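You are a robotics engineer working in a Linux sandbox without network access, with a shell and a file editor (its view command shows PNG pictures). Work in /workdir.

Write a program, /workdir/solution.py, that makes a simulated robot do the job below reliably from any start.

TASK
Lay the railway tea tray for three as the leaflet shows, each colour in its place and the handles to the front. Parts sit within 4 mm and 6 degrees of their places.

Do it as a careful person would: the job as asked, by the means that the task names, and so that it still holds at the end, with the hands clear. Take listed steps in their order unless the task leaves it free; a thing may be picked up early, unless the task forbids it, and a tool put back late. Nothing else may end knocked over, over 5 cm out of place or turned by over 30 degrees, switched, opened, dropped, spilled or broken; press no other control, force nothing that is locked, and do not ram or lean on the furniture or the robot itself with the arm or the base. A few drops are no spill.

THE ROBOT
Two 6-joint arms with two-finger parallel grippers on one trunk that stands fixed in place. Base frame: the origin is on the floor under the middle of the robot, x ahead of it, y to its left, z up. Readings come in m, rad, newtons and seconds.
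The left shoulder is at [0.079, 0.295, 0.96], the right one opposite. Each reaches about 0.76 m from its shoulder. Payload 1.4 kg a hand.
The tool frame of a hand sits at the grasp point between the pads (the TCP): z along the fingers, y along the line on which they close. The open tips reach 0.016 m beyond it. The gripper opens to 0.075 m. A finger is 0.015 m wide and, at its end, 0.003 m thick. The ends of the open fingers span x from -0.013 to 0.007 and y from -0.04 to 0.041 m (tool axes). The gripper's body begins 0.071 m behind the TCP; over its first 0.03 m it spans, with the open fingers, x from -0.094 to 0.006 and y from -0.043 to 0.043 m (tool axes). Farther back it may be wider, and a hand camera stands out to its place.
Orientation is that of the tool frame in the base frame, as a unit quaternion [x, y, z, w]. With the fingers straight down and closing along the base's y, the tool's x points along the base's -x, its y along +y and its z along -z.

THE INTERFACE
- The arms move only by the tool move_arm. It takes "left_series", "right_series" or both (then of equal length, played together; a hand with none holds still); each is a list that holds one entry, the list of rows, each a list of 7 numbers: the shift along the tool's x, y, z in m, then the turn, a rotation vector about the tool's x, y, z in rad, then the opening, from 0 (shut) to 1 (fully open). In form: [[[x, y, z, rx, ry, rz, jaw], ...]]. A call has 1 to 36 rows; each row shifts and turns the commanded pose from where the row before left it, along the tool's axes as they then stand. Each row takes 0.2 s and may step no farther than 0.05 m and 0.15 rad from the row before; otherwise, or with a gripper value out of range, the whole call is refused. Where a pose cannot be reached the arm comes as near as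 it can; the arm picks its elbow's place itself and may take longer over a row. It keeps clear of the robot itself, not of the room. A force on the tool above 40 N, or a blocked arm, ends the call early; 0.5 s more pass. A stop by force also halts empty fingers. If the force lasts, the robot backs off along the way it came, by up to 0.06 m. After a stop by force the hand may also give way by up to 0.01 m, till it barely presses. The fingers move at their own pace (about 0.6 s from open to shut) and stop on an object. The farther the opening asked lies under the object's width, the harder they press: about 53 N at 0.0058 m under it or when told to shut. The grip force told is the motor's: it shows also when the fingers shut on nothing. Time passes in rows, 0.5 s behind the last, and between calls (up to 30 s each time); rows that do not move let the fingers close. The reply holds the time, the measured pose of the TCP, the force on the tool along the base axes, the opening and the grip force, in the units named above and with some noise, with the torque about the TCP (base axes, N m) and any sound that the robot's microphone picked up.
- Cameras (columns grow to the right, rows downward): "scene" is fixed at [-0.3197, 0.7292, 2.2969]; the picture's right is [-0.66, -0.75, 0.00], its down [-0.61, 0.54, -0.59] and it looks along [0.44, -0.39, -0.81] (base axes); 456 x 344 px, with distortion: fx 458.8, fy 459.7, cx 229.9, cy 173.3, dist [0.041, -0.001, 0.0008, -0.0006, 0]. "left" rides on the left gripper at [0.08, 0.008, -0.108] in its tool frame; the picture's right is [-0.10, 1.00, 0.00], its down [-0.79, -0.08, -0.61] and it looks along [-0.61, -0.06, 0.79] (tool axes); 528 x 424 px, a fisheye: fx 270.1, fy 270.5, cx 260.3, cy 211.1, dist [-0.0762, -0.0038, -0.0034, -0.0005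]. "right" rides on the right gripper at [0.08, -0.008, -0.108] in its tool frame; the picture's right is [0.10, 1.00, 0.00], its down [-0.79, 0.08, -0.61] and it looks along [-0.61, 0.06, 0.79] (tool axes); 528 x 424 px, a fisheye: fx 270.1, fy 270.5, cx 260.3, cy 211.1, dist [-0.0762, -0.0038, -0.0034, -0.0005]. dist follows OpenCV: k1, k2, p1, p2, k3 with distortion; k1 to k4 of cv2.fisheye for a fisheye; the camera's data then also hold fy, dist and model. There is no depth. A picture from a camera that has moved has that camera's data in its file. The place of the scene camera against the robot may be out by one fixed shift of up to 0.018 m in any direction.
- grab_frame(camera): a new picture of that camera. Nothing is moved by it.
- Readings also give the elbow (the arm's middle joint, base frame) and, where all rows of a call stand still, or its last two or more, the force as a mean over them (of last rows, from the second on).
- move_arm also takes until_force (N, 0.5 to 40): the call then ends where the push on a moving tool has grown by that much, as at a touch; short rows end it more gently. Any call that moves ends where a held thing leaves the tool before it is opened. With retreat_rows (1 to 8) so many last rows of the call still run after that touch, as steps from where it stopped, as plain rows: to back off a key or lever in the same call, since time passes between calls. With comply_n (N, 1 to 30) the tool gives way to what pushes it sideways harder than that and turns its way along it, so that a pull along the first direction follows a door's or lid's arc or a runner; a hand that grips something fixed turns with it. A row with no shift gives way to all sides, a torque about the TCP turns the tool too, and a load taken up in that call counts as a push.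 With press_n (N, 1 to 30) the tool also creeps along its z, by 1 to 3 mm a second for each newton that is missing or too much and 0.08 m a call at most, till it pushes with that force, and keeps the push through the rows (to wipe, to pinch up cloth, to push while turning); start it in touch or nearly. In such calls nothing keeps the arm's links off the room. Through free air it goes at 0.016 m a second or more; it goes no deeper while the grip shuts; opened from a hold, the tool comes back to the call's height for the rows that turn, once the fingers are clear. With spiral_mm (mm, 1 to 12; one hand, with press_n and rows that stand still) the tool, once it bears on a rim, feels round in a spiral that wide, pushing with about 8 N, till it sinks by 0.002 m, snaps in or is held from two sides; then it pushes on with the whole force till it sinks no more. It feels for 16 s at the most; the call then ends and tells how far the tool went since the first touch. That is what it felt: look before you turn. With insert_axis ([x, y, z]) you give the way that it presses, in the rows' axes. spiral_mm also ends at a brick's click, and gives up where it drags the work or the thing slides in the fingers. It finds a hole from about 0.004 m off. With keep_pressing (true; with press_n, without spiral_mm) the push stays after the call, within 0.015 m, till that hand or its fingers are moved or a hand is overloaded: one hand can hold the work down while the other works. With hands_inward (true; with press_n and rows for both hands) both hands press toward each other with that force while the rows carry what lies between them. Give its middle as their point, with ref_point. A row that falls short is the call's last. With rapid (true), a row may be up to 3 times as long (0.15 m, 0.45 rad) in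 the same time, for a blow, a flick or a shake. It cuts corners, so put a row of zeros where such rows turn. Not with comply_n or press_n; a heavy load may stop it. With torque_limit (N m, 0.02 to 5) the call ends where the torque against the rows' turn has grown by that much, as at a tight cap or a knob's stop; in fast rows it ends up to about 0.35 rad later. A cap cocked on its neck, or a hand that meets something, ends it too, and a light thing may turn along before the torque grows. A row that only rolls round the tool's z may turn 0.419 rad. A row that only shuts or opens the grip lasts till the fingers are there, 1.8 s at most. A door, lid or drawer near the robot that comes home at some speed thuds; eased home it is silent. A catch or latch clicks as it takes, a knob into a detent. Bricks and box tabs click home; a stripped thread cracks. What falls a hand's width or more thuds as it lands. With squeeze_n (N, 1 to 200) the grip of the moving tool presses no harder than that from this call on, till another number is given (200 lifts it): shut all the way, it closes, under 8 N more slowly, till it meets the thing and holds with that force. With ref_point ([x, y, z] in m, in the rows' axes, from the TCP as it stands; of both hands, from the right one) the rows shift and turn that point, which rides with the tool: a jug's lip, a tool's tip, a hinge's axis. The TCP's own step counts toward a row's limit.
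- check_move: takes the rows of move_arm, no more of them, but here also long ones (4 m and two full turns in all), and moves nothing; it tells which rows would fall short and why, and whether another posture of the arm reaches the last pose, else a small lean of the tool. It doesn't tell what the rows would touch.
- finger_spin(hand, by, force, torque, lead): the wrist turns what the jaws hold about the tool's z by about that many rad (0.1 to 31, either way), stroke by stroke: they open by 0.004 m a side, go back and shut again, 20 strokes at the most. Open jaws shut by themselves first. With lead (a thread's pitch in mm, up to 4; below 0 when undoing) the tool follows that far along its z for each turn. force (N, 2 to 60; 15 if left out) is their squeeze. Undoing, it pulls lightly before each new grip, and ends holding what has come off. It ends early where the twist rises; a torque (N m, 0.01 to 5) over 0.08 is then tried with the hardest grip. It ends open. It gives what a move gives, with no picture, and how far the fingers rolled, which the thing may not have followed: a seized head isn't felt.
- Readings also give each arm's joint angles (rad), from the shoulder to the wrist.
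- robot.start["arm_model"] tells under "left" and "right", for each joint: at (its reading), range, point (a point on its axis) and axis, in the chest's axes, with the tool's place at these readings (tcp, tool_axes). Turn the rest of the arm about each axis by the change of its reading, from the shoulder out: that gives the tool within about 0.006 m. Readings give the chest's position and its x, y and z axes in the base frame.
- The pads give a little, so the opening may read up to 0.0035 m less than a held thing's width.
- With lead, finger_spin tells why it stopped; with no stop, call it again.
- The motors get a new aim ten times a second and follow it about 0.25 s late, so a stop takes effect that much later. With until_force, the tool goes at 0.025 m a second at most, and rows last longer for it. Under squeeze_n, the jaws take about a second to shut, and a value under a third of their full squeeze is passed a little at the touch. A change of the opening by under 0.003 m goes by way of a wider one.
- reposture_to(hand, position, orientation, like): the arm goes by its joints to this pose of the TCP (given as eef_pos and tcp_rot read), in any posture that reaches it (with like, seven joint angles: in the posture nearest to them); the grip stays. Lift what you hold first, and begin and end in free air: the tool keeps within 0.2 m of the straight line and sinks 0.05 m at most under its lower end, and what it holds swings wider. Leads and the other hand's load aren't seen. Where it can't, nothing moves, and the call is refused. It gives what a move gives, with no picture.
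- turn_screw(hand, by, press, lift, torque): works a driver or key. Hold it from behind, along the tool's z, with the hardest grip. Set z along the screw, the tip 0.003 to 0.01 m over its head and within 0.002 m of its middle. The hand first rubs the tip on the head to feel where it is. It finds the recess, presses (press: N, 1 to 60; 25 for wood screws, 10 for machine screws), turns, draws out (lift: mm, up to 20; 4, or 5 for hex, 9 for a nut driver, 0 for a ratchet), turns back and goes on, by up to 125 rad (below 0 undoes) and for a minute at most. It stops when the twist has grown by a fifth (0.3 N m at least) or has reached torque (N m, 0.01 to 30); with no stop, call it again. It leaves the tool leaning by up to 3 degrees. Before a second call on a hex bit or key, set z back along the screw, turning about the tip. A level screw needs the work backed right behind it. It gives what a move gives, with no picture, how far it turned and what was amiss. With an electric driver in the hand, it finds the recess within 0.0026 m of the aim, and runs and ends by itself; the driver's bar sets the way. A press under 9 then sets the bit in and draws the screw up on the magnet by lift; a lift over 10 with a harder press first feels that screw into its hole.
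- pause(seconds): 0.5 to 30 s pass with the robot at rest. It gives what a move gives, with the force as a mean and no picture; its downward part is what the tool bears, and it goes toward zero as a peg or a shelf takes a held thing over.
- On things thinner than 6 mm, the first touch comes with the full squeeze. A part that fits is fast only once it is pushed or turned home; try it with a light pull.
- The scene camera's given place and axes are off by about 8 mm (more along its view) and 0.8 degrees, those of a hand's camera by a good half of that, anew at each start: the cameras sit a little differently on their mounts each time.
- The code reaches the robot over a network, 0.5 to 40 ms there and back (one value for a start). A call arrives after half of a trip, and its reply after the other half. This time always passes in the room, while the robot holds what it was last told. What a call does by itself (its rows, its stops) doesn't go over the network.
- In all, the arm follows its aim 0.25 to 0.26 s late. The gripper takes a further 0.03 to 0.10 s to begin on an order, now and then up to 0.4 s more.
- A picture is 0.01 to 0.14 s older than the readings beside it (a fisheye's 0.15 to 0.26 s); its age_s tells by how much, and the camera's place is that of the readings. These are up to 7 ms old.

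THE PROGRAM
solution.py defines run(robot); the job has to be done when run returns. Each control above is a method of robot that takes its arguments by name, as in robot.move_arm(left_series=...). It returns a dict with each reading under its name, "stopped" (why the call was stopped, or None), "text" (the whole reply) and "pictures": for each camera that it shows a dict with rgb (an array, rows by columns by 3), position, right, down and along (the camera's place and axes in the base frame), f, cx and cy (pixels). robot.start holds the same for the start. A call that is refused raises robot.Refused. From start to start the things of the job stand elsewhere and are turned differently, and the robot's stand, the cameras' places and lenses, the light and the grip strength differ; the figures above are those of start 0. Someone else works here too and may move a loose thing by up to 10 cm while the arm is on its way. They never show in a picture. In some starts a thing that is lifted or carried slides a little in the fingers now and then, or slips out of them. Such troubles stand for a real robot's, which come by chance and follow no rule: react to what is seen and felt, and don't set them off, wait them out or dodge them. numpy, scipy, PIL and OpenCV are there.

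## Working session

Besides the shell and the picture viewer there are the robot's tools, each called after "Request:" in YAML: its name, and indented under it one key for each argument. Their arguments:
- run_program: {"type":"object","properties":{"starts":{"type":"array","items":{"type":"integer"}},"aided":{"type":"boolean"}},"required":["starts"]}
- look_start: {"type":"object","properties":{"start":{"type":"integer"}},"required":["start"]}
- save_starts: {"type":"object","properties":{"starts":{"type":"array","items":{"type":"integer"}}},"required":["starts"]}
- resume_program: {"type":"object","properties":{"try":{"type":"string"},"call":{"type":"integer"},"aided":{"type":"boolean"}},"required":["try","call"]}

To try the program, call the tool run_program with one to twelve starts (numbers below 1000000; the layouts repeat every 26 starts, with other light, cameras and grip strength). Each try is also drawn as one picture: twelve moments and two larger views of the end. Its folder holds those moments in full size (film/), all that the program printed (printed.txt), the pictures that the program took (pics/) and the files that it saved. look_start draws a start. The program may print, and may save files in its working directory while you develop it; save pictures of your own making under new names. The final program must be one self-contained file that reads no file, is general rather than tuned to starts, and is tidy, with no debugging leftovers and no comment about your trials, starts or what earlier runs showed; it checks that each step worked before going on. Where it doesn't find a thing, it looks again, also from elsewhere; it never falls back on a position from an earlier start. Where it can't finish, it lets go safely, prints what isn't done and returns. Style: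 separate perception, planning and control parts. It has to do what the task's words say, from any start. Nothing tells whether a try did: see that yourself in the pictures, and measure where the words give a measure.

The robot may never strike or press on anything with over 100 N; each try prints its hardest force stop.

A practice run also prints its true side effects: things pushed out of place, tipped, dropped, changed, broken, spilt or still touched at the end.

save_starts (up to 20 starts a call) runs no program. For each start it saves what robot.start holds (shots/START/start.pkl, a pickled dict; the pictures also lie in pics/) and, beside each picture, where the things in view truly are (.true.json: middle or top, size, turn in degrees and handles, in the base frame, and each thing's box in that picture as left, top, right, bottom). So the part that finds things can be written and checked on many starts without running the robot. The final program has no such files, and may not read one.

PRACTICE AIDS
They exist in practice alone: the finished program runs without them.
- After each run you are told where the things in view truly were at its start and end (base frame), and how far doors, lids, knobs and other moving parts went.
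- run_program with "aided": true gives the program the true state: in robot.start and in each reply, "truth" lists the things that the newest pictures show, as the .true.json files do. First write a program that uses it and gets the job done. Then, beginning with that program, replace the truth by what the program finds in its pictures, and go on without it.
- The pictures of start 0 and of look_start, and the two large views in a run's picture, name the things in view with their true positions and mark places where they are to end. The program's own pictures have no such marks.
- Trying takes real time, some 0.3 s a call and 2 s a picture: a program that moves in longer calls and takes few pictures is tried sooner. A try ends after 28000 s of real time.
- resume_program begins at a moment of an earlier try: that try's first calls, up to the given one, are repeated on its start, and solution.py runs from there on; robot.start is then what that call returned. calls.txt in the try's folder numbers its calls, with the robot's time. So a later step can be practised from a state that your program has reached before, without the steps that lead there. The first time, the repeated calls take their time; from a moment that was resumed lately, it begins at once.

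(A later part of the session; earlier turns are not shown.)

```bash
cd /workdir && cat src/g_scene.py src/k_plan.py
```

```text
# ---------------------------------------------------------------------------
# Perception: what stands where
# ---------------------------------------------------------------------------

SEEN = 0.35  # the least share of its outline that a thing shows where it is


class Scene:
    """Keeps track of the parts from picture to picture."""
    CELL = 0.004

    def __init__(self, calibration):
        self.calibration = calibration
        self.parts = [Part(seat.kind) for seat in SEATS]
        self.survey = []
        self.table = self.leaflet = None
        self.tray_missing = False

    @property
    def tray(self):
        return self.calibration.tray

    def known(self, but=None):
        return [part for part in self.parts if not part.missing and part is not but]

    def seated(self, seat):
        return next((part for part in self.parts if part.seat is seat), None)

    def is_open(self, seat):
        return not self.seated(seat) and (seat.below is None or self.seated(seat.below) is not None)

    def goal_for(self, seat):
        """The pose at which a part is put into a seat; a close fit goes by the part below."""
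        goal = self.tray @ seat.frame
        if seat.below and seat.kind.shape.is_close_fit:
            goal[:2, 3] = self.seated(seat.below).middle[:2]
        return goal

    def candidates(self, seat):
        """The loose parts that a seat can take; one that is already in its way goes first."""
        parts = [part for part in self.known() if part.kind is seat.kind and part.seat is None]
        return [part for part in parts if self.is_near(part, seat)] or parts

    def is_near(self, part, seat):
        return length((part.frame - self.tray @ seat.frame)[:2, 3]) < 0.06

    def stack_at(self, frame):
        return [part for part in self.parts if part.seat and length((part.frame - frame)[:2, 3]) < 0.02]

    def ground_height(self, points):
        on_tray = (np.abs(carry(inverse(self.tray), points)[..., :2]) < TRAY_HALF).all(axis=-1)
        return TABLE_Z + DECK * on_tray

    def ground(self, cell, margin=0.0):
        """A grid of points on the table and the tray."""
        x, y = np.meshgrid(*(np.arange(low + margin, high - margin, cell) for low, high in TABLE_BOUNDS.T))
        points = carry(self.table, np.dstack([x, y, 0 * x]))
        points[..., 2] = self.ground_height(points)
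        return points

    def is_table(self, points):
        """Whether the survey showed the table's own colour all round these places."""
        around = points[:, None] + spokes(8) * 0.04
        return (sum(clear & TABLE.covers(colours) for colours, clear in
                    (view.colours_at(around) for view in self.survey)) >= 2).all(axis=1)

    def begin(self):
        """Finds the leaflet and the parts in the pictures of the survey."""
        for view in self.survey:
            view.place(self.calibration.errors[view.side])
        self.table = self.tray
        behind = carry(self.tray, [0.23, 0, 0.13]) + spokes(12)[:, ::-1] * [0, 0.2, 0.12]
        views = sorted(self.survey, key=lambda view: -view.colours_at(behind)[1].sum())
        self.leaflet = search_leaflet(views[:5], self.tray)
        self.search(self.survey)

    def fit_part(self, views, part, frame, freedom, yaw):
        """Fits what the tray and other parts leave in view of a part; its handle is sought within this yaw."""
        others = [other for other in self.known(but=part) if other.shape.opaque]

        def outline_from(view, trial, sources=ROUND_EDGES):
            outline = part_outline(part.shape, view, trial, sources)
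            points = carry(trial, outline.points)
            ground = self.ground_height(points)
            return outline.without(hidden_among(others, view.eye, points) | (points[:, 2] < ground) & (ground > TABLE_Z))

        guess = scan_outline(views[0], outline_from(views[0], frame), frame, freedom)
        fit = fit_outline(views, outline_from, frame, freedom, (3, 3, 2, 2), guess)
        if part.shape is HOLDER and yaw:
            turn = turn_to_handle(views, partial(outline_from, sources=TURNING_EDGES), fit.frame, yaw)
            freedom = np.column_stack([np.kron(np.eye(2), turn[:3, :3].T) @ freedom / 2, np.r_[0 * Z, 0.1 * Z]])
            fit = fit_outline(views, partial(outline_from, sources=ROUND_EDGES + TURNING_EDGES),
                              fit.frame @ turn, freedom, (4, 3, 2, 2))
        return fit

    def fit_resting(self, views, part, frame, shift=0.004, height=0.0005, tilt=0.0, yaw=0.0):
        """Fits a part that stands or lies within about this shift, height, tilt and yaw of a pose."""
        lying = tilt_of(frame) > 45 * DEG
        freedom = freedom_about(frame[:3, :3], Z * part.shape.height / 2 * lying,
                                (shift, shift, height), (tilt, tilt, shift / 0.04 * lying))
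        return self.fit_part(views, part, frame, freedom, 0 if lying else yaw)

    def fit_held(self, view, part, in_hand):
        """Fits a part that may have slid or swung between the fingers; a greater move needs a better match."""
        freedom = freedom_about(in_hand[:3, :3], Z * part.shape.grip, mm(3, 0.6, 3), (0.02, 0.1, 0.02))
        best = self.fit_part([view], part, view.tool @ in_hand, freedom / 4, 15 * DEG)
        for scale in (1, 3):
            if best.share < 0.7:
                fit = self.fit_part([view], part, view.tool @ in_hand, freedom * scale, 15 * DEG)
                best = fit if fit.share > best.share + 0.05 * (1 + scale) else best
        return best

    def tray_outline(self, view, frame):
        parts, outline = [part for part in self.known() if part.shape.opaque], tray_outline(view, frame)
        return outline.without(hidden_among(parts, view.eye, carry(frame, outline.points)))

    def tray_in(self, view):
        """The tray's pose as this picture alone shows it, or None if it is not where it was."""
        fit = fit_outline([view], self.tray_outline, self.tray, np.diag([0.0015] * 3 + [0.004] * 3), (6, 4, 2, 2))
        self.tray_missing = fit.share < SEEN and fit.shown >= 30
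        return None if self.tray_missing else fit.frame

    def follow_tray(self, views):
        """Finds the tray anew in these pictures and tells whether it did; seated parts go along with it."""
        rough = search_tray(views)
        freedom = np.diag([0.02, 0.02, 0, 0, 0, 0.06])
        fits = [fit_outline(views, self.tray_outline, frame, freedom, (20, 12, 6, 3, 2, 2))
                for frame in (self.tray, rough) if frame is not None and views]
        best = max(fits, key=lambda fit: fit.share, default=None)
        self.tray_missing = best is None or best.share < 0.35
        if not self.tray_missing:
            for part in filter(lambda part: part.seat, self.parts):
                part.frame = best.frame @ inverse(self.tray) @ part.frame
            self.calibration.tray = best.frame
        return not self.tray_missing

    def review(self, view, seat, part):
        """Notes whether a picture shows this part in this seat, and whether it sits right."""
        tray = self.tray_in(view)
        goal = (self.tray if tray is None else tray) @ seat.frame
        fit = self.fit_resting([view], part, goal, 0.0015, 0.0015, 0.02, np.pi)
        off, eye = inverse(goal) @ fit.frame, carry(inverse(goal), view.eye)
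        shift = carry(off, Z * part.shape.height / 2) - Z * part.shape.height / 2
        aside = (shift - eye * shift[2] / eye[2])[:2]  # with the error in depth taken out
        log('review', seat.name, -aside * 1e3, 'z %.1f' % (shift[2] * 1e3), turn_of(off) / DEG, 'share %.2f/%d' % (fit.share, fit.shown), tray is not None)
        colours, _ = likeness([view], part.kind, fit.frame, self.known(but=part))
        part.missing, part.seat = fit.share + (colours - 0.5) / 5 < part.shape.proof, None
        if not part.missing:
            part.seen_at(self.tray @ seat.frame @ off)
            if length(aside) < 0.0038 and abs(shift[2]) < 0.004 and length(turn_of(off)) < 4.5 * DEG:
                part.frame, part.seat = self.tray @ seat.frame @ pose((*aside, 0), Z * yaw_of(off)), seat

    def check(self, view, held=None):
        """Marks as missing the loose parts that this picture ought to show but does not."""
        for part in self.known(but=held):
            if part.seat is None:
                score, seen = likeness([view], part.kind, part.frame, self.known(but=part))
                if seen > 0.4 and score < 0.35:
                    part.missing = self.fit_resting([view], part, part.frame, 0.002, 0.002).share < SEEN

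    def search(self, views):
        """Looks for the missing parts in these pictures, standing or else on their sides."""
        wanted = {part.kind: part for part in self.parts if part.missing}
        found = list(self.standing_in(views, wanted))
        for kind, part in wanted.items():
            sure = sum(other is kind and fit.share > 0.7 for _, other, fit, _ in found)
            if kind.wall and part.frame is not None and not sure:
                found += self.lying_in(views, part)
        for _, kind, fit, best in sorted(found, key=lambda entry: -entry[0]):
            part = next((part for part in self.parts if part.missing and part.kind is kind), None)
            if part and self.is_vacant(carry(fit.frame, Z * kind.shape.height / 2)):
                part.seen_at(self.fit_resting(best, part, fit.frame, 0.001, yaw=np.pi).frame)
                log('found', kind.name, part.middle * 1e3, 'tilt %.0f share %.2f' % (tilt_of(part.frame) / DEG, fit.share))

    def standing_in(self, views, wanted):
        """Sightings of standing parts of these kinds, each with its worth, kind, fit and best pictures."""
        for kind, places in likely_places(views, wanted, self.ground(self.CELL), self.CELL).items():
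            for place in [place for place in places if self.is_vacant(place)][:6]:
                best = self.best_views(views, place + Z * kind.shape.height / 2)
                if best:
                    fit = self.fit_resting(best, wanted[kind], pose(place))
                    score, seen = likeness(views, kind, fit.frame, self.known())
                    if score > 0.5 and seen > 0.4 and fit.share > SEEN:
                        yield score + fit.share, kind, fit, best

    def lying_in(self, views, part):
        """Sightings of this part on its side, at the patches of its paint that are nearest to where it was."""
        patch = Kind("patch", part.shape, [(mm(3, 30), part.kind.wall), (mm(11, 30), part.kind.wall)])
        band = Kind("band", part.shape, [((0.008, 0.8 * part.shape.height), part.kind.wall)])
        places = filter(self.is_vacant, likely_places(views, [patch], self.ground(self.CELL, 0.02), self.CELL)[patch])
        for place in sorted(places, key=lambda place: length(place - part.middle))[:3]:
            best = self.best_views(views, place + Z * PART_RADIUS, 3)
            if best:
                fits = [self.fit_resting(best, part, pose(place, Z * yaw) @ part.shape.lying, 0.01)
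                        for yaw in np.arange(0, 360, 30) * DEG]
                fit = self.fit_resting(best, part, max(fits, key=lambda fit: fit.matched).frame, 0.002, 0.002, 0.03)
                score, _ = likeness(best, band, fit.frame, self.known())
                log('lying?', part.kind.name, place * 1e3, 'share %.2f colour %.2f' % (fit.share, score))
                if score > 0.3 and fit.share > SEEN:
                    yield score / 2 + fit.share, part.kind, fit, best

    def is_vacant(self, place):
        if self.leaflet is not None:
            behind, aside, _ = carry(inverse(self.leaflet), place)
            if behind > 0 and abs(aside) < LEAFLET_HALF:
                return False
        return all(length((part.middle - place)[:2]) > 0.045 for part in self.known())

    @staticmethod
    def best_views(views, place, count=4):
        around = place + spokes(8) * 0.04
        worth = [view.colours_at(around)[1].mean() ** 2 * nearness(view, place) for view in views]
        return [views[index] for index in np.argsort(worth)[::-1][:count] if worth[index] > 0.1]


# ---------------------------------------------------------------------------
# Planning: hand poses and the ways between them
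# ---------------------------------------------------------------------------

def hand_pose(position, facing, lean):
    """Fingers down and closing level, the camera behind them, leaned forward by lean."""
    return pose(position, Z * facing) @ turned(Y, np.pi - lean)


def facing_of(tools):
    return np.arctan2(-tools[..., 0, 1], tools[..., 1, 1])


def underside(frames):
    """The height of a part's lowest point, or a little less."""
    return frames[..., 2, 3] - PART_RADIUS * np.sin(tilt_of(frames))


def bearing(side, position):
    offset = np.asarray(position) - arm_base(side)
    return np.arctan2(offset[..., 1], offset[..., 0])


def within_range(joints, margin):
    return ((joints > JOINT_LOW + margin) & (joints < JOINT_HIGH - margin)).all(axis=-1)


def straight_path(start, goal, step):
    whole = inverse(start) @ goal
    count = int(max(length(whole[:3, 3]) / step, length(turn_of(whole)) / 0.1)) + 1
    return [between(start, goal, (index + 1) / count) for index in range(count)]


def swing_path(side, start, goal):
    """A way round the arm's base on which what the hand holds stays upright."""
    ends = []
    for tool in (start, goal):
        swing, facing = bearing(side, tool[:3, 3]), facing_of(tool)
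        ends.append(([length((tool[:3, 3] - arm_base(side))[:2]), tool[2, 3], swing, wrapped(facing - swing)],
                     inverse(pose(tool[:3, 3], Z * facing)) @ tool))
    (first, first_lean), (last, last_lean) = ends
    change = np.subtract(last, first)
    way = length(change[:3] * [1, 1, max(first[0], last[0])])
    turn = np.hypot(change[2] + change[3], length(turn_of(inverse(first_lean) @ last_lean)))
    count = int(1.3 * max(way / 0.04, turn / 0.13)) + 2
    path = []
    for time in np.linspace(0, 1, count + 1)[1:]:
        share = time - 0.3 * np.sin(2 * np.pi * time) / (2 * np.pi)
        radius, height, swing, twist = first + share * change
        position = [*(arm_base(side)[:2] + radius * np.array([np.cos(swing), np.sin(swing)])), height]
        path.append(pose(position, Z * (swing + twist)) @ between(first_lean, last_lean, share))
    return path


def polar_pose(side, radius, swing, height, twist, lean):
    """A hand pose about the arm's base; swing and twist, in degrees, count outward."""
    swing, twist = np.array([swing, twist]) * DEG * SIDES[side]
    x, y = arm_base(side)[:2] + radius * np.array([np.cos(swing), np.sin(swing)])
    return hand_pose((x, y, height), swing + twist, lean * DEG)


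def drawn_in(side, tool, radius):
    """The pose moved toward the arm's base till it is within this radius of it."""
    offset = (tool[:3, 3] - arm_base(side)) * [1, 1, 0]
    return pose(unit(offset) * min(0, radius - length(offset))) @ tool


# Balls (x, y, z, radius) that fill the open hand, its camera and the wrist, in the tool frame.
HAND_BALLS = mm((0, 39, 11, 5), (0, 41, -3, 7), (0, 43, -20, 8), (-20, 40, -20, 7), (-3, 52, -52, 12),
                (-26, 46, -45, 10), (-48, 42, -55, 8), (-10, 20, -88, 18), (-45, 20, -88, 18), (-78, 25, -88, 18),
                (-25, 48, -85, 16), (-44, 0, -130, 38), (30, 0, -118, 14), (60, 0, -115, 14), (86, 7, -116, 22),
                (-44, 35, -175, 38), (-85, 0, -175, 38))
HAND_BALLS = np.unique(np.vstack([HAND_BALLS, HAND_BALLS * [1, -1, 1, 1]]), axis=0)
# Boxes round the robot's own parts, as the left hand finds them.
SHELF, PEDESTAL = ([-1, -0.425, 0.79], [0.168, 0.425, 0.86]), ([-1, 0.245, 0.8], [0.11, 0.355, 0.985])
OTHER_ARM, OTHER_HAND = ([-1, -0.6, 0.8], [0.16, -0.24, 2]), ([0, -0.6, 1.0], [0.4, -0.34, 2])
UPPER_ARM_RADIUS = 0.05
PARKED = (0.27, 35, 1.03, 0, 12)
CRUISE = TABLE_Z + 0.15  # the height of a carried part's foot


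def box_gap(points, low, high):
    beyond = np.maximum(low - points, points - high)
    return length(np.maximum(beyond, 0)) + np.minimum(beyond.max(axis=-1), 0)


def hand_balls(tools):
    return np.einsum("...ij,nj->...ni", tools[..., :3, :3], HAND_BALLS[:, :3]) + tools[..., None, :3, 3]


def robot_gap(side, joints, points):
    """How far points of a hand are from the robot's frame, from their own upper arm and from the parked arm."""
    shoulder = pose(arm_base(side)) @ turned(Z, joints[..., 0]) @ pose(SHOULDER * X) @ turned(Y, joints[..., 1])
    local = (points - shoulder[..., None, :3, 3]) @ shoulder[..., :3, :3]
    gaps = [box_gap(points * [1, SIDES[side], 1], *box) for box in (SHELF, PEDESTAL, OTHER_ARM, OTHER_HAND)]
    return np.min([*gaps, box_gap(local, 0 * Z, UPPER_ARM * Z) - UPPER_ARM_RADIUS], axis=0)


class Obstacles:
    """Distances to what stands on the table, some parts aside."""

    def __init__(self, scene, but=()):
        self.tray, self.leaflet = scene.tray, scene.leaflet
        self.posts = [post for part in scene.parts if part not in but and not part.lost for post in part.posts]

    def gap(self, points):
        gap = box_gap(carry(inverse(self.tray), points), [*-TRAY_HALF, -1], [*TRAY_HALF, 0.026])
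        for x, y, top, radius in self.posts:
            aside, above = np.hypot(points[..., 0] - x, points[..., 1] - y) - radius, points[..., 2] - top
            gap = np.minimum(gap, np.where((aside > 0) & (above > 0), np.hypot(aside, above), np.maximum(aside, above)))
        if self.leaflet is None:
            local, half = carry(inverse(self.tray), points) - X * 0.11, LEAFLET_HALF + 0.1
        else:
            local, half = carry(inverse(self.leaflet), points), LEAFLET_HALF
        stand = box_gap(local, [0, -half, -1], [LEAFLET_DEPTH, half, LEAFLET_RISE[2]])
        return np.minimum(gap, np.maximum(stand, local @ np.cross(unit(LEAFLET_RISE), Y)) - 0.005)

    def hand_gap(self, errors, tools):
        """How near a hand at these poses comes to anything; the robot keeps off itself by its readings."""
        joints = np.nan_to_num(errors.motor_joints(tools))
        balls, as_read = hand_balls(tools), hand_balls(tool_pose(errors.side, joints))
        gaps = [self.gap(balls), balls[..., 2] - TABLE_Z + 0.005,
                robot_gap(errors.side, joints, balls), robot_gap(errors.side, joints, as_read)]
        return (np.min(gaps, axis=0) - HAND_BALLS[:, 3]).min(axis=-1)


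def slack(errors, tools):
    """How far, in rad, the arm stays from its joints' ends and from a straight elbow."""
    joints = errors.motor_joints(tools)
    ends = np.minimum(joints - JOINT_LOW, JOINT_HIGH - joints).min(axis=-1)
    return np.nan_to_num(np.minimum(ends, (joints[..., 2] - STRAIGHT_ELBOW) / 3), nan=-1)


def perch(errors, tool, height):
    """A pose above this one that the arm can reach at that height."""
    above = lifted(tool, max(0, height - tool[2, 3]))
    outward = unit((above[:3, 3] - arm_base(errors.side)) * [1, 1, 0])
    options = np.array([pose(outward * way) @ above for way in mm(0, -10, -20, -30, -40)])
    return options[np.minimum(slack(errors, options), 0.12).argmax()]


def route(errors, start, goal, obstacles, load=None):
    """A clear way between two poses, drawn in or raised as need be; load is a held part's pose in the hand."""
    side = errors.side
    for rise, radius in itertools.product((0, 0.05, 0.1), (1, 0.65, 0.58, 0.52, 0.46, 0.4, 0.33)):
        stops = [start, *(lifted(drawn_in(side, end, radius), rise) for end in (start, goal)), goal]
        path = [tool for first, last in itertools.pairwise(stops) if not np.allclose(first, last)
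                for tool in swing_path(side, first, last)] or [goal]
        tools = np.array([start, *path])
        gaps = obstacles.hand_gap(errors, tools)
        if load is not None:
            feet = np.array([carry(tool @ load, spokes(8) * PART_RADIUS) for tool in tools])
            gaps = np.minimum(gaps, obstacles.gap(feet).min(axis=1))
        if slack(errors, tools[1:]).min() > 0.03 and gaps.min() > min(0.025, gaps[0], gaps[-1]) - 0.004:
            return path
    return None


def round_tray(side, tray):
    """Polar poses for close looks at the tray from different sides."""
    swing = bearing(side, tray[:3, 3]) / DEG * SIDES[side]
    radius = min(length((tray[:3, 3] - arm_base(side))[:2]), 0.52)
    return [(radius - 0.04, swing + 15, 0.93, -55, 20), (radius, swing, 0.92, 0, 30),
            (radius - 0.05, swing - 10, 0.95, 45, 18)]


def viewpoints(errors, place, obstacles):
    """Hand poses from which the camera has a good look at a place, the best first, with their costs."""
    tools, costs = [], []
    for twist, lean, slant, way in itertools.product((0, -30, 30, -60, 60), range(-10, 51, 10), (12, 22), (0.26, 0.33, 0.42)):
        tool = hand_pose((0, 0, 0), bearing(errors.side, place) + twist * DEG, lean * DEG)
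        sight = (tool @ turned(Y, -slant * DEG))[:3, 2]
        tools.append(pose(place - sight * way - (tool @ errors.mount)[:3, 3]) @ tool)
        costs.append(10 * way + abs(lean + slant - 35) / 25 + abs(twist) / 100 + (slant < 20) / 4)
    tools = np.array(tools)
    good = (slack(errors, tools) > 0.12) & (obstacles.hand_gap(errors, tools) > 0.03) & (tools[:, 2, 3] > CRUISE + 0.01)
    return [(costs[index], tools[index]) for index in np.argsort(costs) if good[index]]
```

```bash
cd /workdir && cat src/l_moves.py src/m_control.py
```

```text
# ---------------------------------------------------------------------------
# Planning: which hand takes a part how, and where it puts it
# ---------------------------------------------------------------------------

FACINGS = np.arange(0, 360, 10) * DEG
LEANS = np.array([-38, -30, -20, -10, 0, 10, 20, 30, 38, 46, 54, 62, 69, 75]) * DEG
GRIPS = np.array([[hand_pose(0 * Z, facing, lean) for lean in LEANS] for facing in FACINGS])
SIDE_GRIPS = np.array([hand_pose(0 * Z, (90 - 90 * sign + roll) * DEG, sign * lean * DEG)
                       for sign in (1, -1) for roll in (-28, -14, 0, 14, 28) for lean in range(30, 145, 6)])
CLEAR_OF_HANDLE = np.abs(np.sin(FACINGS))[:, None] < np.where(LEANS < 50 * DEG, 0.7, 0.4)
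PINCHES = mm(0, 10, 16, 21, 25)  # ever nearer the fingertips, for a part that is out of reach otherwise
RELAY_COST = 2.0


@dataclass
class Transfer:
    part: Part
    side: str
    grip: np.ndarray  # the tool's pose in the part's frame
    goal: np.ndarray  # the part's pose when it is put down
    cost: float
    final: bool = False  # into its seat, or else onto the table to be gripped anew


def grips_on(shape, turns, pinch):
    """The tool's poses, with these turns, in the frame of a part that it holds."""
    return pose(Z * shape.grip) @ turns @ pose(-Z * max(pinch, shape.pinch))


def straight_lift(shape, frames):
    """How far a part has to go straight up to be clear of what it stands in."""
    return 0.03 if np.min(underside(frames)) < TABLE_Z + 0.005 else shape.sink + 0.02


def grip_costs(errors, shape, frames, grips, obstacles):
    """How awkward each grip is on a part at this pose, or at each of many."""
    tools = frames @ grips
    inward = unit((arm_base(errors.side) - tools[..., :3, 3]) * [1, 1, 0])
    room = np.min([slack(errors, shifted(tools, shift)) for shift in
                   (0 * Z, Z * straight_lift(shape, frames), Z * (CRUISE - np.min(underside(frames))) + inward * 0.03)], 0)
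    twist = wrapped(facing_of(tools) - bearing(errors.side, tools[..., :3, 3]))
    lean = np.arctan2(-tools[..., 2, 0], -tools[..., 2, 2])
    costs = (((lean - 15 * DEG) / (35 * DEG)) ** 2 + 0.3 * twist ** 2 + 4 * tools[..., 2, 1] ** 2
             + 3 * np.exp(-np.abs(room) / 0.12))
    good = room > 0.06
    if obstacles and good.any():
        gaps = obstacles.hand_gap(errors, tools[good])
        costs[good] += np.where(gaps > 0.004, 4 * np.exp(-np.abs(gaps) / 0.008), np.inf)
    return np.where(good, costs, np.inf)


def handle_costs(shape):
    if shape is not HOLDER:
        return 0
    return np.where(CLEAR_OF_HANDLE, np.sin(FACINGS)[:, None] ** 2, np.inf)


def by_turn(costs):
    """Costs by hand, turn of the part about its axis, facing and lean, from those of the unturned part."""
    return np.stack([np.roll(costs, -turn, axis=1) for turn in range(len(FACINGS))], axis=1)


def cheapest(transfers):
    return min((transfer for transfer in transfers if transfer and np.isfinite(transfer.cost)),
               key=lambda transfer: transfer.cost, default=None)


class Planner:
    """Plans the next move of one part, as if the ignored parts were not there."""

    def __init__(self, scene, part, ignored=()):
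        self.scene, self.part, self.shape = scene, part, part.shape
        self.ignored = [part, *ignored]
        self.obstacles = Obstacles(scene, but=scene.stack_at(part.frame) + self.ignored)

    def costs(self, frames, grips, obstacles=None):
        return np.array([grip_costs(errors, self.shape, frames, grips, obstacles)
                         for errors in self.scene.calibration.errors.values()])

    def taking_costs(self, grips):
        """The costs of gripping the part where it is; they are higher for grips like those that failed."""
        costs = self.costs(self.part.stance, grips, self.obstacles)
        for side, tool in self.part.failures:
            unlike = ((self.part.stance @ grips - tool) ** 2).sum(axis=(-2, -1))
            costs[list(SIDES).index(side)] += 2 * np.exp(-unlike / 0.15)
        return costs[:, None]

    def free_spots(self, cell):
        spots = self.scene.ground(cell, margin=0.05).reshape(-1, 3)
        room = 0.075 if self.shape is HOLDER or self.part.is_lying else 0.055
        spots = spots[(self.obstacles.gap(spots) > room) & (spots[:, 0] < 0.7)]
        return spots[self.scene.is_table(spots)]

    def pick(self, costs, grips, goal, final=False):
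        """The best transfer in a table of costs by hand, turn at the goal, facing and lean."""
        side, turn, facing, lean = np.unravel_index(costs.argmin(), costs.shape)
        return Transfer(self.part, list(SIDES)[side], grips[facing, lean], goal @ turned(Z, FACINGS[turn]),
                        costs.min(), final)

    def best_spot(self, spots, grips, total, best=None):
        """The best transfer to one of these spots; total gives its whole costs from those at the spot."""
        def by_way_of(spot, obstacles=None):
            return self.pick(total(by_turn(self.costs(pose(spot), grips, obstacles))), grips, pose(spot))

        for hope in sorted(map(by_way_of, spots), key=lambda transfer: transfer.cost):
            if hope.cost < (best.cost if best else np.inf):
                best = cheapest([best, by_way_of(hope.goal[:3, 3], self.obstacles)])
        return best

    def toward(self, seat, pinch):
        """A move of the standing part: to its seat, or to a free spot from which it gets there."""
        grips, goal = grips_on(self.shape, GRIPS, pinch), self.scene.goal_for(seat)
        taking = self.taking_costs(grips) + handle_costs(self.shape)
        beside_goal = Obstacles(self.scene, but=self.scene.stack_at(goal) + self.ignored)
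        seating = 1.5 * by_turn(self.costs(goal, grips, beside_goal))
        seating[..., (LEANS < -15 * DEG) | (LEANS > 50 * DEG)] += RELAY_COST  # the camera would see too little
        if self.shape is HOLDER:
            seating = seating[:, :1]
        direct = self.pick(taking + seating, grips, goal, final=True)
        onward = seating.min(axis=1, keepdims=True) + handle_costs(self.shape) + RELAY_COST
        if direct.cost <= taking.min() + onward.min():
            return cheapest([direct])
        return self.best_spot(self.free_spots(0.025), grips, best=cheapest([direct]),
                              total=lambda there: taking + there + (there + onward).min(axis=(0, 2, 3))[:, None, None])

    def away_from(self, places):
        """A move of the standing part to a free spot that is well clear of these places."""
        grips, spots = grips_on(self.shape, GRIPS, 0), self.free_spots(0.04)
        taking = self.taking_costs(grips) + handle_costs(self.shape)
        clear = length((spots[:, None] - places)[..., :2]).min(axis=1) > 0.2
        return self.best_spot(spots[clear], grips, lambda there: taking + there)

    def righting(self):
        """A move of the part that lies on its side: stood up on a free spot, or laid where that can be done."""
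        grips = grips_on(self.shape, SIDE_GRIPS, 0.007)
        places = np.array([pose(spot, Z * turn) for spot in self.free_spots(0.05) for turn in FACINGS[::3]])
        if not places.size:
            return None
        goals = np.array([places, places @ self.shape.lying])
        standing, lying = (self.costs(frames[:, None], grips, self.obstacles) for frames in goals)
        standing += 3 * length((places - self.scene.tray)[:, None, :2, 3])
        onward = (lying + standing.min(axis=1, keepdims=True)).min(axis=(0, 2))[:, None] + RELAY_COST
        costs = self.taking_costs(grips) + np.array([standing, lying + onward])
        laid, side, place, grip = np.unravel_index(costs.argmin(), costs.shape)
        return cheapest([Transfer(self.part, list(SIDES)[side], grips[grip], goals[laid, place], costs.min())])


def plan_move(scene, part, seat, ignored=()):
    """The next move of a part on its way to a seat, or None."""
    planner = Planner(scene, part, ignored)
    if part.is_lying:
        return planner.righting()
    return next(filter(None, (planner.toward(seat, pinch) for pinch in PINCHES)), None)


def plan_clearing(scene, part, seat):
    """A move that takes another loose part out of this one's way, or None."""
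    for other in sorted(scene.known(but=part), key=lambda other: length(other.middle - part.middle))[:4]:
        if other.seat is None and plan_move(scene, part, seat, [other]):
            planner, places = Planner(scene, other), [part.middle, other.middle, scene.goal_for(seat)[:3, 3]]
            transfer = planner.righting() if other.is_lying else planner.away_from(np.array(places))
            if transfer:
                return transfer
    return None


def next_move(scene, seat):
    """The best move toward filling a seat, or None if no part for it is seen within reach."""
    parts = scene.candidates(seat)
    return (cheapest(plan_move(scene, part, seat) for part in parts)
            or cheapest(plan_clearing(scene, part, seat) for part in parts))


def centred(in_hand):
    """A part's pose in the tool frame once the closing fingers have pushed it into their middle."""
    result = pose(turn=np.cross(in_hand[:3, 2], in_hand[:3, 2] * [1, 0, 1])) @ in_hand
    result[1, 3] = 0
    return result


def release_height(shape, in_hand):
    """How high over its seat a part is let go, so that neither it nor a fingertip presses a loose fit aside."""
    tips = carry(inverse(in_hand), FINGER[1:3])[:, 2]
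    return 0 if shape.is_close_fit else np.clip(shape.sink - tips.min(), 0.001, 0.006)


def entry_stages(shape, ahead):
    """The poses, in its seat's frame, through which a part is lowered.

    A close fit is entered with the far edge dipped: that edge finds the hole
    first and is brought up to its wall, so that the rest can follow.
    """
    if not shape.is_close_fit:
        return [pose(Z * (shape.sink + 0.004)), pose(Z * 0.014)]
    dip = np.cross(Z, ahead) * 4 * DEG
    return [pose(-ahead * 0.0012 + Z * (shape.sink + 0.005), dip), pose(-ahead * 0.001 + Z * shape.sink, dip),
            pose(ahead * 0.0012 + Z * (shape.sink - 0.002), dip), pose(ahead * 0.0005 + Z * 0.002, dip / 2)]


# ---------------------------------------------------------------------------
# Control: moving one hand to true poses despite soft, sticking joints
# ---------------------------------------------------------------------------

class Setback(Exception):
    """A step did not go as planned."""


class Friction:
    """A Kalman filter on how far each joint trails its command.

    The values are each joint's sag, and the half width of the band in which it
    sticks. The strain, from -1 to 1, tells where in that band the command lies.
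    """
    USUAL = np.array([0, -4, -2, -1, 0, 0] + [4, 14, 8, 7, 5, 5]) / 1000
    SPREAD = np.array([1.5, 5, 5, 4, 2.5, 2] + [1.2, 3, 2, 2, 1.5, 1.5]) / 1000
    DRIFT = np.array([1.2, 2, 2.5, 2.5, 1.5, 1] + [0] * 6) / 1000  # from one move to the next
    NOISE = np.array([0.015, 0.015, 0.015, 0.0005])  # of the tool's three axes and its position

    def __init__(self):
        self.values, self.covariance = self.USUAL.copy(), np.diag(self.SPREAD ** 2)
        self.strain = np.zeros(6)

    @property
    def lag(self):
        return self.values[:6] + self.strain * self.values[6:]

    def forget(self, share):
        kept = (1 - share) ** np.repeat([1, 0.2], 6)
        self.values = self.USUAL + kept * (self.values - self.USUAL)
        self.covariance = np.outer(kept, kept) * self.covariance + np.diag((1 - kept ** 2) * self.SPREAD ** 2)

    def turn(self, change):
        self.strain = np.clip(self.strain + change / 0.002, -1, 1)
        self.forget(1 - np.exp(-np.abs(change).max()))

    def learn(self, side, command, joints, tip):
        tips = tool_pose(side, joints + 1e-5 * np.eye(7, 6)) @ pose(tip)
        slopes = ((tips[:6] - tips[6]) / self.NOISE).reshape(6, -1) / 1e-5
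        effect = np.hstack([np.eye(6), np.diag(self.strain)])
        covariance = self.covariance + np.diag(self.DRIFT ** 2)
        gain = covariance @ effect.T @ np.linalg.inv(effect @ covariance @ effect.T
                                                     + np.linalg.inv(slopes @ slopes.T + np.eye(6)))
        self.values = self.values + gain @ (command - joints - self.lag)
        self.covariance = covariance - gain @ effect @ covariance


class Hand:
    ROW_SHIFT, ROW_TURN, MOST_ROWS = 0.045, 0.14, 36

    def __init__(self, robot, side, calibration):
        self.robot, self.side, self.calibration = robot, side, calibration
        self.lens = Fisheye(robot.start["pictures"][side])
        self.joints, self.heading = None, np.zeros(6)
        self.read(robot.start)
        self.command = self.joints.copy()
        self.aim = self.tool
        self.adrift = True  # the robot's own command is not known
        self.jaw = 1.0
        self.friction = Friction()
        self.tip = np.zeros(3)  # the point of the tool frame that has to be placed well

    @property
    def errors(self):
        return self.calibration.errors[self.side]

    @property
    def tool(self):
        """Where the tool really is."""
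        return self.errors.true_tool(self.joints, self.heading)

    def call(self, control, **arguments):
        try:
            return getattr(self.robot, control)(**arguments)
        except self.robot.Refused as refusal:
            raise Setback(f"the robot refused a call: {refusal}") from refusal

    def read(self, reply):
        self.position = np.array(reply[f"{self.side}_eef_pos"])
        self.angles = list(reply[f"{self.side}_joint angles"])
        self.opening = reply[f"{self.side}_opening"]
        self.force = np.array(reply.get(f"{self.side}_mean force", reply[f"{self.side}_wrist_force"]))
        joints = joints_for(self.side, pose(self.position, Rotation.from_quat(reply[f"{self.side}_tcp_rot"]).as_rotvec()))
        if np.isnan(joints).any():
            angles = np.delete(self.angles, 2) - np.array([0, 0, 1, 0, 1, 0]) * np.pi / 2
            joints = angles * np.where([1, 0, 0, 0, 1, 1], SIDES[self.side] * np.array([-1, 1, 1, 1, 1, -1]), 1)
        if self.joints is not None:
            self.heading = np.clip(self.heading + (joints - self.joints) / np.maximum(BACKLASH, 0.002), -1, 1)
        self.joints = joints

    def come_to_rest(self):
        for _ in range(4):
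            before = self.position
            self.read(self.call("pause", seconds=0.5))
            if length(self.position - before) < 0.0006:
                break

    def look(self):
        """Takes a picture once the arm is at rest, since a picture is older than the readings."""
        self.come_to_rest()
        picture = self.call("grab_frame", camera=self.side)["pictures"][self.side]
        read = pose(self.position)
        axes = np.stack([picture["right"], picture["down"], picture["along"]], axis=1)
        read[:3, :3] = axes @ self.errors.designed_mount[:3, :3].T
        joints = joints_for(self.side, read)
        joints = self.joints if np.isnan(joints).any() else joints
        return View(picture["rgb"], self.lens, self.errors, joints, self.heading, self.opening)

    def send(self, commands, rest=1, **options):
        """Runs through these joint commands, then stands still for some rows."""
        rows, last = [], tool_pose(self.side, self.command)
        for command in commands:
            goal = tool_pose(self.side, command)
            whole = inverse(last) @ goal
            count = int(max(length(whole[:3, 3]) / self.ROW_SHIFT, length(turn_of(whole)) / self.ROW_TURN)) + 1
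            for stop in [between(last, goal, (index + 1) / count) for index in range(count)]:
                step, last = inverse(last) @ stop, stop
                rows.append([*step[:3, 3].tolist(), *turn_of(step).tolist(), self.jaw])
            self.command = command
        rows += [[0.0] * 6 + [self.jaw]] * rest
        for first in range(0, len(rows), self.MOST_ROWS):
            try:
                reply = self.call("move_arm", **{f"{self.side}_series": [rows[first:first + self.MOST_ROWS]]}, **options)
                self.read(reply)
                if reply["stopped"] or "out of reach" in reply["text"]:
                    raise Setback((reply["stopped"] or f"the {self.side} arm fell short").split(";")[0])
            except Setback:
                self.command, self.aim, self.adrift = self.joints.copy(), self.tool, True
                raise

    def anchor(self):
        """Gives the arm its command as an absolute pose, since rows count from a command that a stop alters."""
        if self.adrift:
            goal = tool_pose(self.side, self.command)
            with suppress(Setback):
                self.read(self.call("reposture_to", hand=self.side, position=goal[:3, 3].tolist(), like=self.angles,
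                                    orientation=Rotation.from_matrix(goal[:3, :3]).as_quat().tolist()))
                self.adrift = False

    def follow(self, tools, free=True, **options):
        """Moves through true tool poses, leading each joint by its lag; a free move ends out of touch."""
        path, friction = self.errors.motor_joints(np.array(tools)), self.friction
        if not within_range(path, -0.1).all():
            raise Setback(f"a pose is out of the {self.side} arm's reach")
        commands, last = [], self.command - friction.lag - BACKLASH * friction.strain
        for joints in path:
            friction.turn(joints - last)
            last = joints
            commands.append(np.clip(joints + BACKLASH * friction.strain + friction.lag, JOINT_LOW, JOINT_HIGH))
        self.aim = tools[-1]
        self.send(commands, **options)
        if free:
            self.learn()

    def learn(self):
        joints = self.joints + BACKLASH * (self.friction.strain - self.heading)
        self.friction.learn(self.side, self.command, joints, self.tip)

    def glide(self, goal, step=0.02, **options):
        """Moves along a straight line."""
        self.follow(straight_path(self.aim, goal, step), **options)

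    @property
    def miss(self):
        """How far the tip is from where it is meant to be."""
        return carry(self.tool, self.tip) - carry(self.aim, self.tip)

    def settle(self, level=0.0008, height=0.0015, tries=8):
        """Works off what friction left of the last move."""
        for _ in range(tries):
            if length(self.miss[:2]) < level and abs(self.miss[2]) < height:
                break
            self.follow([self.aim])

    def grip(self, opening, **options):
        self.jaw = float(np.clip(opening / FULL_OPENING, 0, 1))
        self.friction.forget(0.7)
        self.send([], rest=3, **options)
```

```bash
cd /workdir && cat src/n_scout.py src/o_worker.py src/p_job.py; cat dev/topple.py dev/build.sh
```

```text
# ---------------------------------------------------------------------------
# Control: getting about and looking, with one hand at work and the other parked
# ---------------------------------------------------------------------------

class Scout:
    # Radius, swing, height, twist and lean of the hand for the first pictures.
    SURVEY = [(0.25, 10, 1.0, 0, 0), (0.27, -25, 1.0, 0, 0), (0.33, -58, 1.02, 25, 8), (0.38, -30, 1.05, 0, 25),
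              (0.42, -8, 1.06, 0, 35), (0.45, 6, 1.02, 0, 25), (0.43, 28, 1.02, -10, 22)]

    def __init__(self, robot):
        self.calibration = Calibration()
        self.hands = {side: Hand(robot, side, self.calibration) for side in SIDES}
        self.scene = Scene(self.calibration)
        self.hand = self.hands["left"]
        self.held, self.in_hand = None, None  # a part and its pose in the tool frame

    def use(self, side):
        if side != self.hand.side:
            self.park()
            self.hand = self.hands[side]

    def park(self):
        self.travel(polar_pose(self.hand.side, *PARKED))

    def travel(self, goal):
        load = self.in_hand if self.held else None
        path = route(self.hand.errors, self.hand.aim, goal, Obstacles(self.scene, but=[self.held]), load)
        if path is None:
            raise Setback(f"the {self.hand.side} hand has no clear way")
        self.hand.anchor()
        self.hand.follow(path, rest=2)

    def above(self, tool):
        """The pose over this one from which it is safe to travel."""
        below = tool[2, 3] - underside(tool @ self.in_hand) if self.held else 0.02
        return perch(self.hand.errors, tool, CRUISE + below)

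    def rise(self, straight):
        """Goes straight up by so much at most, and on to the height for travelling."""
        hand = self.hand
        above = self.above(hand.aim)
        clear = lifted(hand.aim, min(straight, (above - hand.aim)[2, 3]))
        hand.follow(straight_path(hand.aim, clear, 0.012) + straight_path(clear, above, 0.025), rest=2)

    def look(self):
        view = self.hand.look()
        if self.held:
            self.held.frame = view.tool @ self.in_hand
        self.scene.check(view, self.held)
        return view

    def look_at(self, place, side=None):
        """Takes a picture of a place from a good viewpoint; None if there is none."""
        obstacles = Obstacles(self.scene)
        options = [(cost + (name != self.hand.side) / 2, name, tool) for name in ([side] if side else SIDES)
                   for cost, tool in viewpoints(self.calibration.errors[name], place, obstacles)]
        for _, name, tool in sorted(options, key=lambda option: option[0])[:12:4]:
            with suppress(Setback):
                self.use(name)
                self.travel(tool)
                return self.look()
        return None

    def tour(self, hand, stops):
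        """Takes a picture from each of these polar poses, which lie well above all things."""
        views = []
        for polar in stops:
            with suppress(Setback):
                hand.anchor()
                hand.follow(swing_path(hand.side, hand.aim, polar_pose(hand.side, *polar)), rest=2)
                views.append(hand.look())
        return views

    def survey(self):
        """Takes pictures of the whole table, calibrates the arms and finds the things."""
        calibration, scene = self.calibration, self.scene
        for hand in self.hands.values():
            hand.follow(swing_path(hand.side, hand.aim, polar_pose(hand.side, *PARKED)))
        for hand in self.hands.values():
            views = self.tour(hand, [*self.SURVEY, PARKED])
            calibration.sight_fingers(views)
            scene.survey += views
        calibration.tray = search_tray(scene.survey)
        if calibration.tray is None or not sum(calibration.sight_tray(view, rough=True) for view in scene.survey):
            raise Setback("the tray is not to be seen")
        calibration.solve()
        for hand in self.hands.values():
            for view in self.tour(hand, [*round_tray(hand.side, scene.tray), PARKED]):
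                scene.survey.append(view)
                calibration.sight_tray(view)
        calibration.solve()
        scene.begin()

    def find_tray(self):
        """Looks for the tray about where it was."""
        places = self.scene.tray[:3, 3] + np.array([0 * Y, 0.1 * Y, -0.1 * Y])
        if not self.scene.follow_tray(list(filter(None, map(self.look_at, places)))):
            raise Setback("the tray is not to be seen")

    def find(self, part, rounds):
        """Looks for a missing part at one round of places after the other."""
        views = []
        for places in rounds:
            if part.missing:
                views += filter(None, map(self.look_at, places))
                self.scene.search(views[-8:])

    def find_nearby(self, part):
        last = np.array([*part.middle[:2], TABLE_Z + 0.03])
        self.find(part, [[last + 0.04 * Y, last - 0.04 * Y], last + spokes(3) * 0.1])
        part.lost = part.missing

    def find_anywhere(self, part):
        rows = self.scene.ground(0.22, margin=0.1).transpose(1, 0, 2).reshape(-1, 3)
        last = self.scene.tray if part.frame is None else part.frame
        self.find(part, itertools.batched(sorted(rows, key=lambda place: abs(place[1] - last[1, 3]).round(1)), 3))

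    def inspect(self, seat, part):
        """Goes to look whether this part sits in this seat."""
        view = self.look_at(carry(self.scene.tray @ seat.frame, Z * part.shape.height / 2))
        if view:
            self.scene.review(view, seat, part)


# ---------------------------------------------------------------------------
# Control: taking a part and putting it down
# ---------------------------------------------------------------------------

class Worker(Scout):
    SQUEEZE = 25  # N
    TOUCH = 15  # N
    NUDGES = mm((0, 0, 0), (0, 0, 0), (0, 1, 0), (0, -1, 0), (1, 0, 0), (-1, 0, 0))

    def __init__(self, robot):
        super().__init__(robot)
        self.origin = None  # where the held part stood

    def take(self, transfer):
        self.use(transfer.side)
        hand, part = self.hand, transfer.part
        view = self.look_at(part.middle, transfer.side)
        if view:
            self.locate(view, part, np.pi)
        grip = part.stance @ transfer.grip
        over = max(top for _, _, top, _ in part.posts) + 0.03 - grip[2, 3]
        self.travel(self.above(lifted(grip, over)))
        hand.glide(lifted(grip, over), rest=2)
        grip = self.locate(self.look(), part, 15 * DEG) @ transfer.grip
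        hand.glide(lifted(grip, over - 0.005))
        hand.settle(level=0.003, height=0.006, tries=2)
        hand.glide(lifted(grip, 0.004), 0.008, until_force=self.TOUCH + 5)
        hand.glide(self.locate(self.look(), part, 15 * DEG) @ transfer.grip, 0.002)
        hand.settle(level=0.0012, tries=3)
        m = hand.miss
        before = inverse(hand.tool) @ part.frame
        hand.grip(0, squeeze_n=self.SQUEEZE)
        log('opening %.1f' % (hand.opening * 1e3), m * 1e3, hand.miss * 1e3)
        if abs(hand.opening - part.shape.width) > 0.006:
            raise Setback(f"the fingers did not close on the {part.kind.name}")
        self.held, self.in_hand, self.origin = part, centred(before), part.stance
        self.measure_held()
        self.rise(straight_lift(part.shape, self.origin))
        self.measure_held()

    def locate(self, view, part, yaw):
        """Makes sure that a part and its neighbours still stand as planned for, and gives its pose."""
        fit = self.scene.fit_resting([view], part, part.frame, 0.004, 0.002, 0.01, yaw)
        log('aim', (fit.frame - part.frame)[:3, 3] * 1e3, 'share %.2f' % fit.share, 'turn %.1f' % (yaw_of(inverse(part.frame) @ fit.frame) / DEG))
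        part.missing = fit.share < SEEN
        self.expect_no_change(part.frame)
        turn, part.frame = turn_of(inverse(part.frame) @ fit.frame), fit.frame
        if length(turn) > 12 * DEG:
            raise Setback(f"the {part.kind.name} is turned otherwise than expected")
        return part.stance

    def expect_no_change(self, frame):
        for part in self.scene.parts:
            if part.missing and not part.lost and length((part.frame - frame)[:2, 3]) < 0.2:
                raise Setback(f"the {part.kind.name} is no longer where it was")

    def is_gripping(self):
        return self.held is not None and abs(self.hand.opening - self.held.shape.width) < 0.008

    def measure_held(self):
        """Takes a picture and finds how the held part lies in the fingers."""
        part, view = self.held, self.look()
        if not self.is_gripping():
            raise Setback(f"the {part.kind.name} has slipped out of the fingers")
        fit = self.scene.fit_held(view, part, self.in_hand)
        log('held', (inverse(view.tool) @ fit.frame)[:3, 3] * 1e3, 'change', (fit.frame - part.frame)[:3, 3] * 1e3, 'axis', fit.frame[:2, 2] / DEG, 'share %.2f' % fit.share)
        if fit.share > SEEN:
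            part.frame, self.in_hand = fit.frame, inverse(view.tool) @ fit.frame
        self.hand.tip = self.in_hand[:3, 3]
        return view

    def holding_at(self, frame):
        """The tool's pose that gives the held part this pose."""
        return frame @ inverse(self.in_hand)

    def bring(self, goal):
        """Carries the held part to above this pose."""
        self.travel(self.above(self.holding_at(goal)))
        self.measure_held()

    def lower(self, frames, step):
        """Lowers the held part through these poses, or till it is stopped; tells whether it got there."""
        hand = self.hand
        tools = [hand.aim, *map(self.holding_at, frames)]
        with suppress(Setback):
            hand.follow([tool for ends in itertools.pairwise(tools) for tool in straight_path(*ends, step)],
                        free=False, until_force=self.TOUCH)
            return length(hand.miss) < 0.004
        return False

    def set_down(self, goal):
        self.bring(goal)
        self.expect_no_change(goal)
        self.hand.glide(self.holding_at(lifted(goal, 0.015)), rest=2)
        self.measure_held()
        self.hand.glide(self.holding_at(lifted(goal, 0.007)), 0.004)
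        self.lower([lifted(goal, -0.001)], 0.002)
        self.let_go()

    def insert(self, goal):
        """Lowers the held part into its seat, and lets go once a picture shows that it is down."""
        hand, shape, scene = self.hand, self.held.shape, self.scene
        self.bring(goal)
        stages = entry_stages(shape, unit(np.cross(hand.aim[:3, 1], Z)) @ goal[:3, :3])
        for nudge in self.NUDGES:
            hand.glide(self.holding_at(lifted(goal @ stages[0], 0.012)), 0.012, rest=2)
            hand.anchor()
            tray = scene.tray_in(self.measure_held())
            if tray is None:
                raise Setback("the tray is not where it was")
            target = tray @ inverse(scene.tray) @ goal
            entry, *way = (target @ pose(nudge) @ stage for stage in stages)
            hand.glide(self.holding_at(lifted(entry, 0.005)), 0.003)
            hand.glide(self.holding_at(entry), 0.002)
            m0 = hand.miss
            hand.settle(level=max(0.001, shape.play / 3), height=0.002)
            m = hand.miss
            log('tray', (target - goal)[:3, 3] * 1e3, 'hover', m0 * 1e3, 'settled', m * 1e3)
            if self.lower(way, shape.play * 1.2) and not shape.is_close_fit:
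                hand.learn()
            m = hand.miss
            home = lifted(target, release_height(shape, self.in_hand))
            if self.lower([home], 0.0015) and not shape.is_close_fit and length(hand.miss[:2]) > 0.0015:
                hand.learn()
                hand.settle(level=0.0015, height=0.003, tries=2)
            self.measure_held()
            high = (self.held.frame - home)[2, 3] + tilt_of(self.held.frame) * shape.profile[0, 0]
            log('mid', m * 1e3, 'down', hand.miss * 1e3, hand.force, 'seen', (self.held.frame - target)[:3, 3] * 1e3, 'high %.1f' % (high * 1e3))
            if high < 0.0045:
                self.let_go()
                return
        raise Setback(f"the {self.held.kind.name} does not go in")

    def let_go(self):
        """Opens the fingers and lifts them clear."""
        hand = self.hand
        if self.held:
            self.held.frame, self.held.missing = hand.tool @ self.in_hand, not self.is_gripping()
        self.held, hand.tip = None, np.zeros(3)
        hand.grip(FULL_OPENING)
        hand.glide(lifted(hand.tool, np.clip(CRUISE + 0.06 - hand.tool[2, 3], 0, 0.045)), 0.012, rest=2)

    def recover(self):
        """Gets the hand empty and into free air; a part that it still holds is put back, or else down."""
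        if self.is_gripping():
            with suppress(Setback):
                self.rise(self.held.shape.sink + 0.02)
                self.set_down(self.origin)
        if self.is_gripping():
            frame = self.hand.tool @ self.in_hand
            self.lower([lifted(frame, self.scene.ground_height(frame[:3, 3]) - underside(frame))], 0.005)
        if self.hand.jaw < 1:
            self.let_go()
        self.rise(0.045)


# ---------------------------------------------------------------------------
# The job
# ---------------------------------------------------------------------------

MOST_MOVES, MOST_SEARCHES = 12, 3  # for one seat in one round
ROUNDS = 3


def attempt(worker, step, *arguments):
    """Runs a step and tells whether it went well; after a setback the hand is got free again."""
    try:
        step(*arguments)
        return True
    except Setback as setback:
        print(f"Setback: {setback}.")
        with suppress(Setback):
            worker.recover()
        return False


def take_stock(worker, seat):
    """Looks for whatever is not where it was, and all over the table for what this seat needs."""
    scene = worker.scene
    if scene.tray_missing:
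        worker.find_tray()
    for part in scene.parts:
        if part.missing and not part.lost:
            log('missing', part.kind.name)
            if part.kind is seat.kind and scene.is_open(seat) and scene.is_near(part, seat):
                worker.inspect(seat, part)
            worker.find_nearby(part)
    for part in scene.parts:
        if part.missing and part.kind is seat.kind and scene.is_open(seat):
            worker.inspect(seat, part)
            worker.find_anywhere(part)


def carry_out(worker, transfer, seat):
    part = transfer.part
    log('=====', seat.name, transfer.side, 'lean %.0f' % (np.arctan2(-transfer.grip[2, 0], -transfer.grip[2, 2]) / DEG), 'cost %.1f' % transfer.cost, transfer.final, part.frame[:2, 3] * 1e3, transfer.goal[:2, 3] * 1e3, part.kind.name * (part.kind is not seat.kind), 'LYING' * int(part.is_lying))
    grip = transfer.side, part.stance @ transfer.grip
    try:
        worker.take(transfer)
        if transfer.final:
            worker.insert(transfer.goal)
            worker.scene.review(worker.hand.look(), seat, part)
        else:
            worker.set_down(transfer.goal)
    except Setback:
        if not part.missing:
            part.failures.append(grip)
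        raise
    worker.rise(0)


def fill(worker, seat):
    """Makes one move after the other till a part is seen to sit in this seat."""
    scene, moves, searches = worker.scene, 0, 0
    while scene.is_open(seat) and moves < MOST_MOVES and searches < MOST_SEARCHES:
        attempt(worker, take_stock, worker, seat)
        transfer = next_move(scene, seat) if scene.is_open(seat) else None
        if transfer:
            moves += 1
            attempt(worker, carry_out, worker, transfer, seat)
        elif scene.is_open(seat):
            searches += 1
            print(f"Setback: no {seat.kind.name} is seen within reach.")
            for part in scene.candidates(seat):
                part.missing = True


def check_tray(worker):
    """Looks once more at the topmost part in each well."""
    for seat in {seat.well: seat for seat in SEATS if worker.scene.seated(seat)}.values():
        worker.inspect(seat, worker.scene.seated(seat))


def undone(scene):
    return [seat.name for seat in SEATS if not scene.seated(seat)]


def run(robot):
    worker = Worker(robot)
    if any(attempt(worker, worker.survey) for _ in range(2)):
        for _ in range(ROUNDS):
            for seat in SEATS:
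                fill(worker, seat)
            if attempt(worker, check_tray, worker) and not undone(worker.scene):
                break
        attempt(worker, worker.park)
    names = undone(worker.scene)
    print(f"Not in place: {', '.join(names)}." if names else "The tray is laid.")


# ---- practice harness: tips a part over the first time that it is lifted ----
TOPPLE=(GLASS,INFUSER)
_take=Worker.take;_done=set();_dice=np.random.default_rng(3)
def _take2(self,transfer):
    _take(self,transfer);part=self.held;hand=self.hand
    if part.shape in TOPPLE and part not in _done:
        _done.add(part);O=Obstacles(self.scene,[part])
        for k in range(60):
            a=_dice.uniform(0,6.28);d=turned(Z,a)[:3,0];o=self.origin[:3,3]
            f=pose(o+Z*.024,np.cross(Z,d)*44*DEG)@pose(-o)@self.origin;tools=np.array([self.holding_at(lifted(f,h)) for h in (.1,.05,0)])
            if slack(hand.errors,tools).min()>.06 and O.hand_gap(hand.errors,tools).min()>.012 and O.gap(np.array([o+d*x+Z*.02 for x in (.04,.08,.11)])).min()>.04:
                log('PRINT harness tips',part.kind.name,'toward %d'%(a/DEG))
                hand.glide(tools[0]);hand.glide(tools[2],rest=2);part.frame=f
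                hand.grip(FULL_OPENING);raise Setback('harness')
Worker.take=_take2
#!/bin/bash
# build.sh [extra files]: development build with the recorder
cd /workdir && cat src/*.py "$@" dev/rec.py > solution.py && python -c "import ast;ast.parse(open('solution.py').read())"
```

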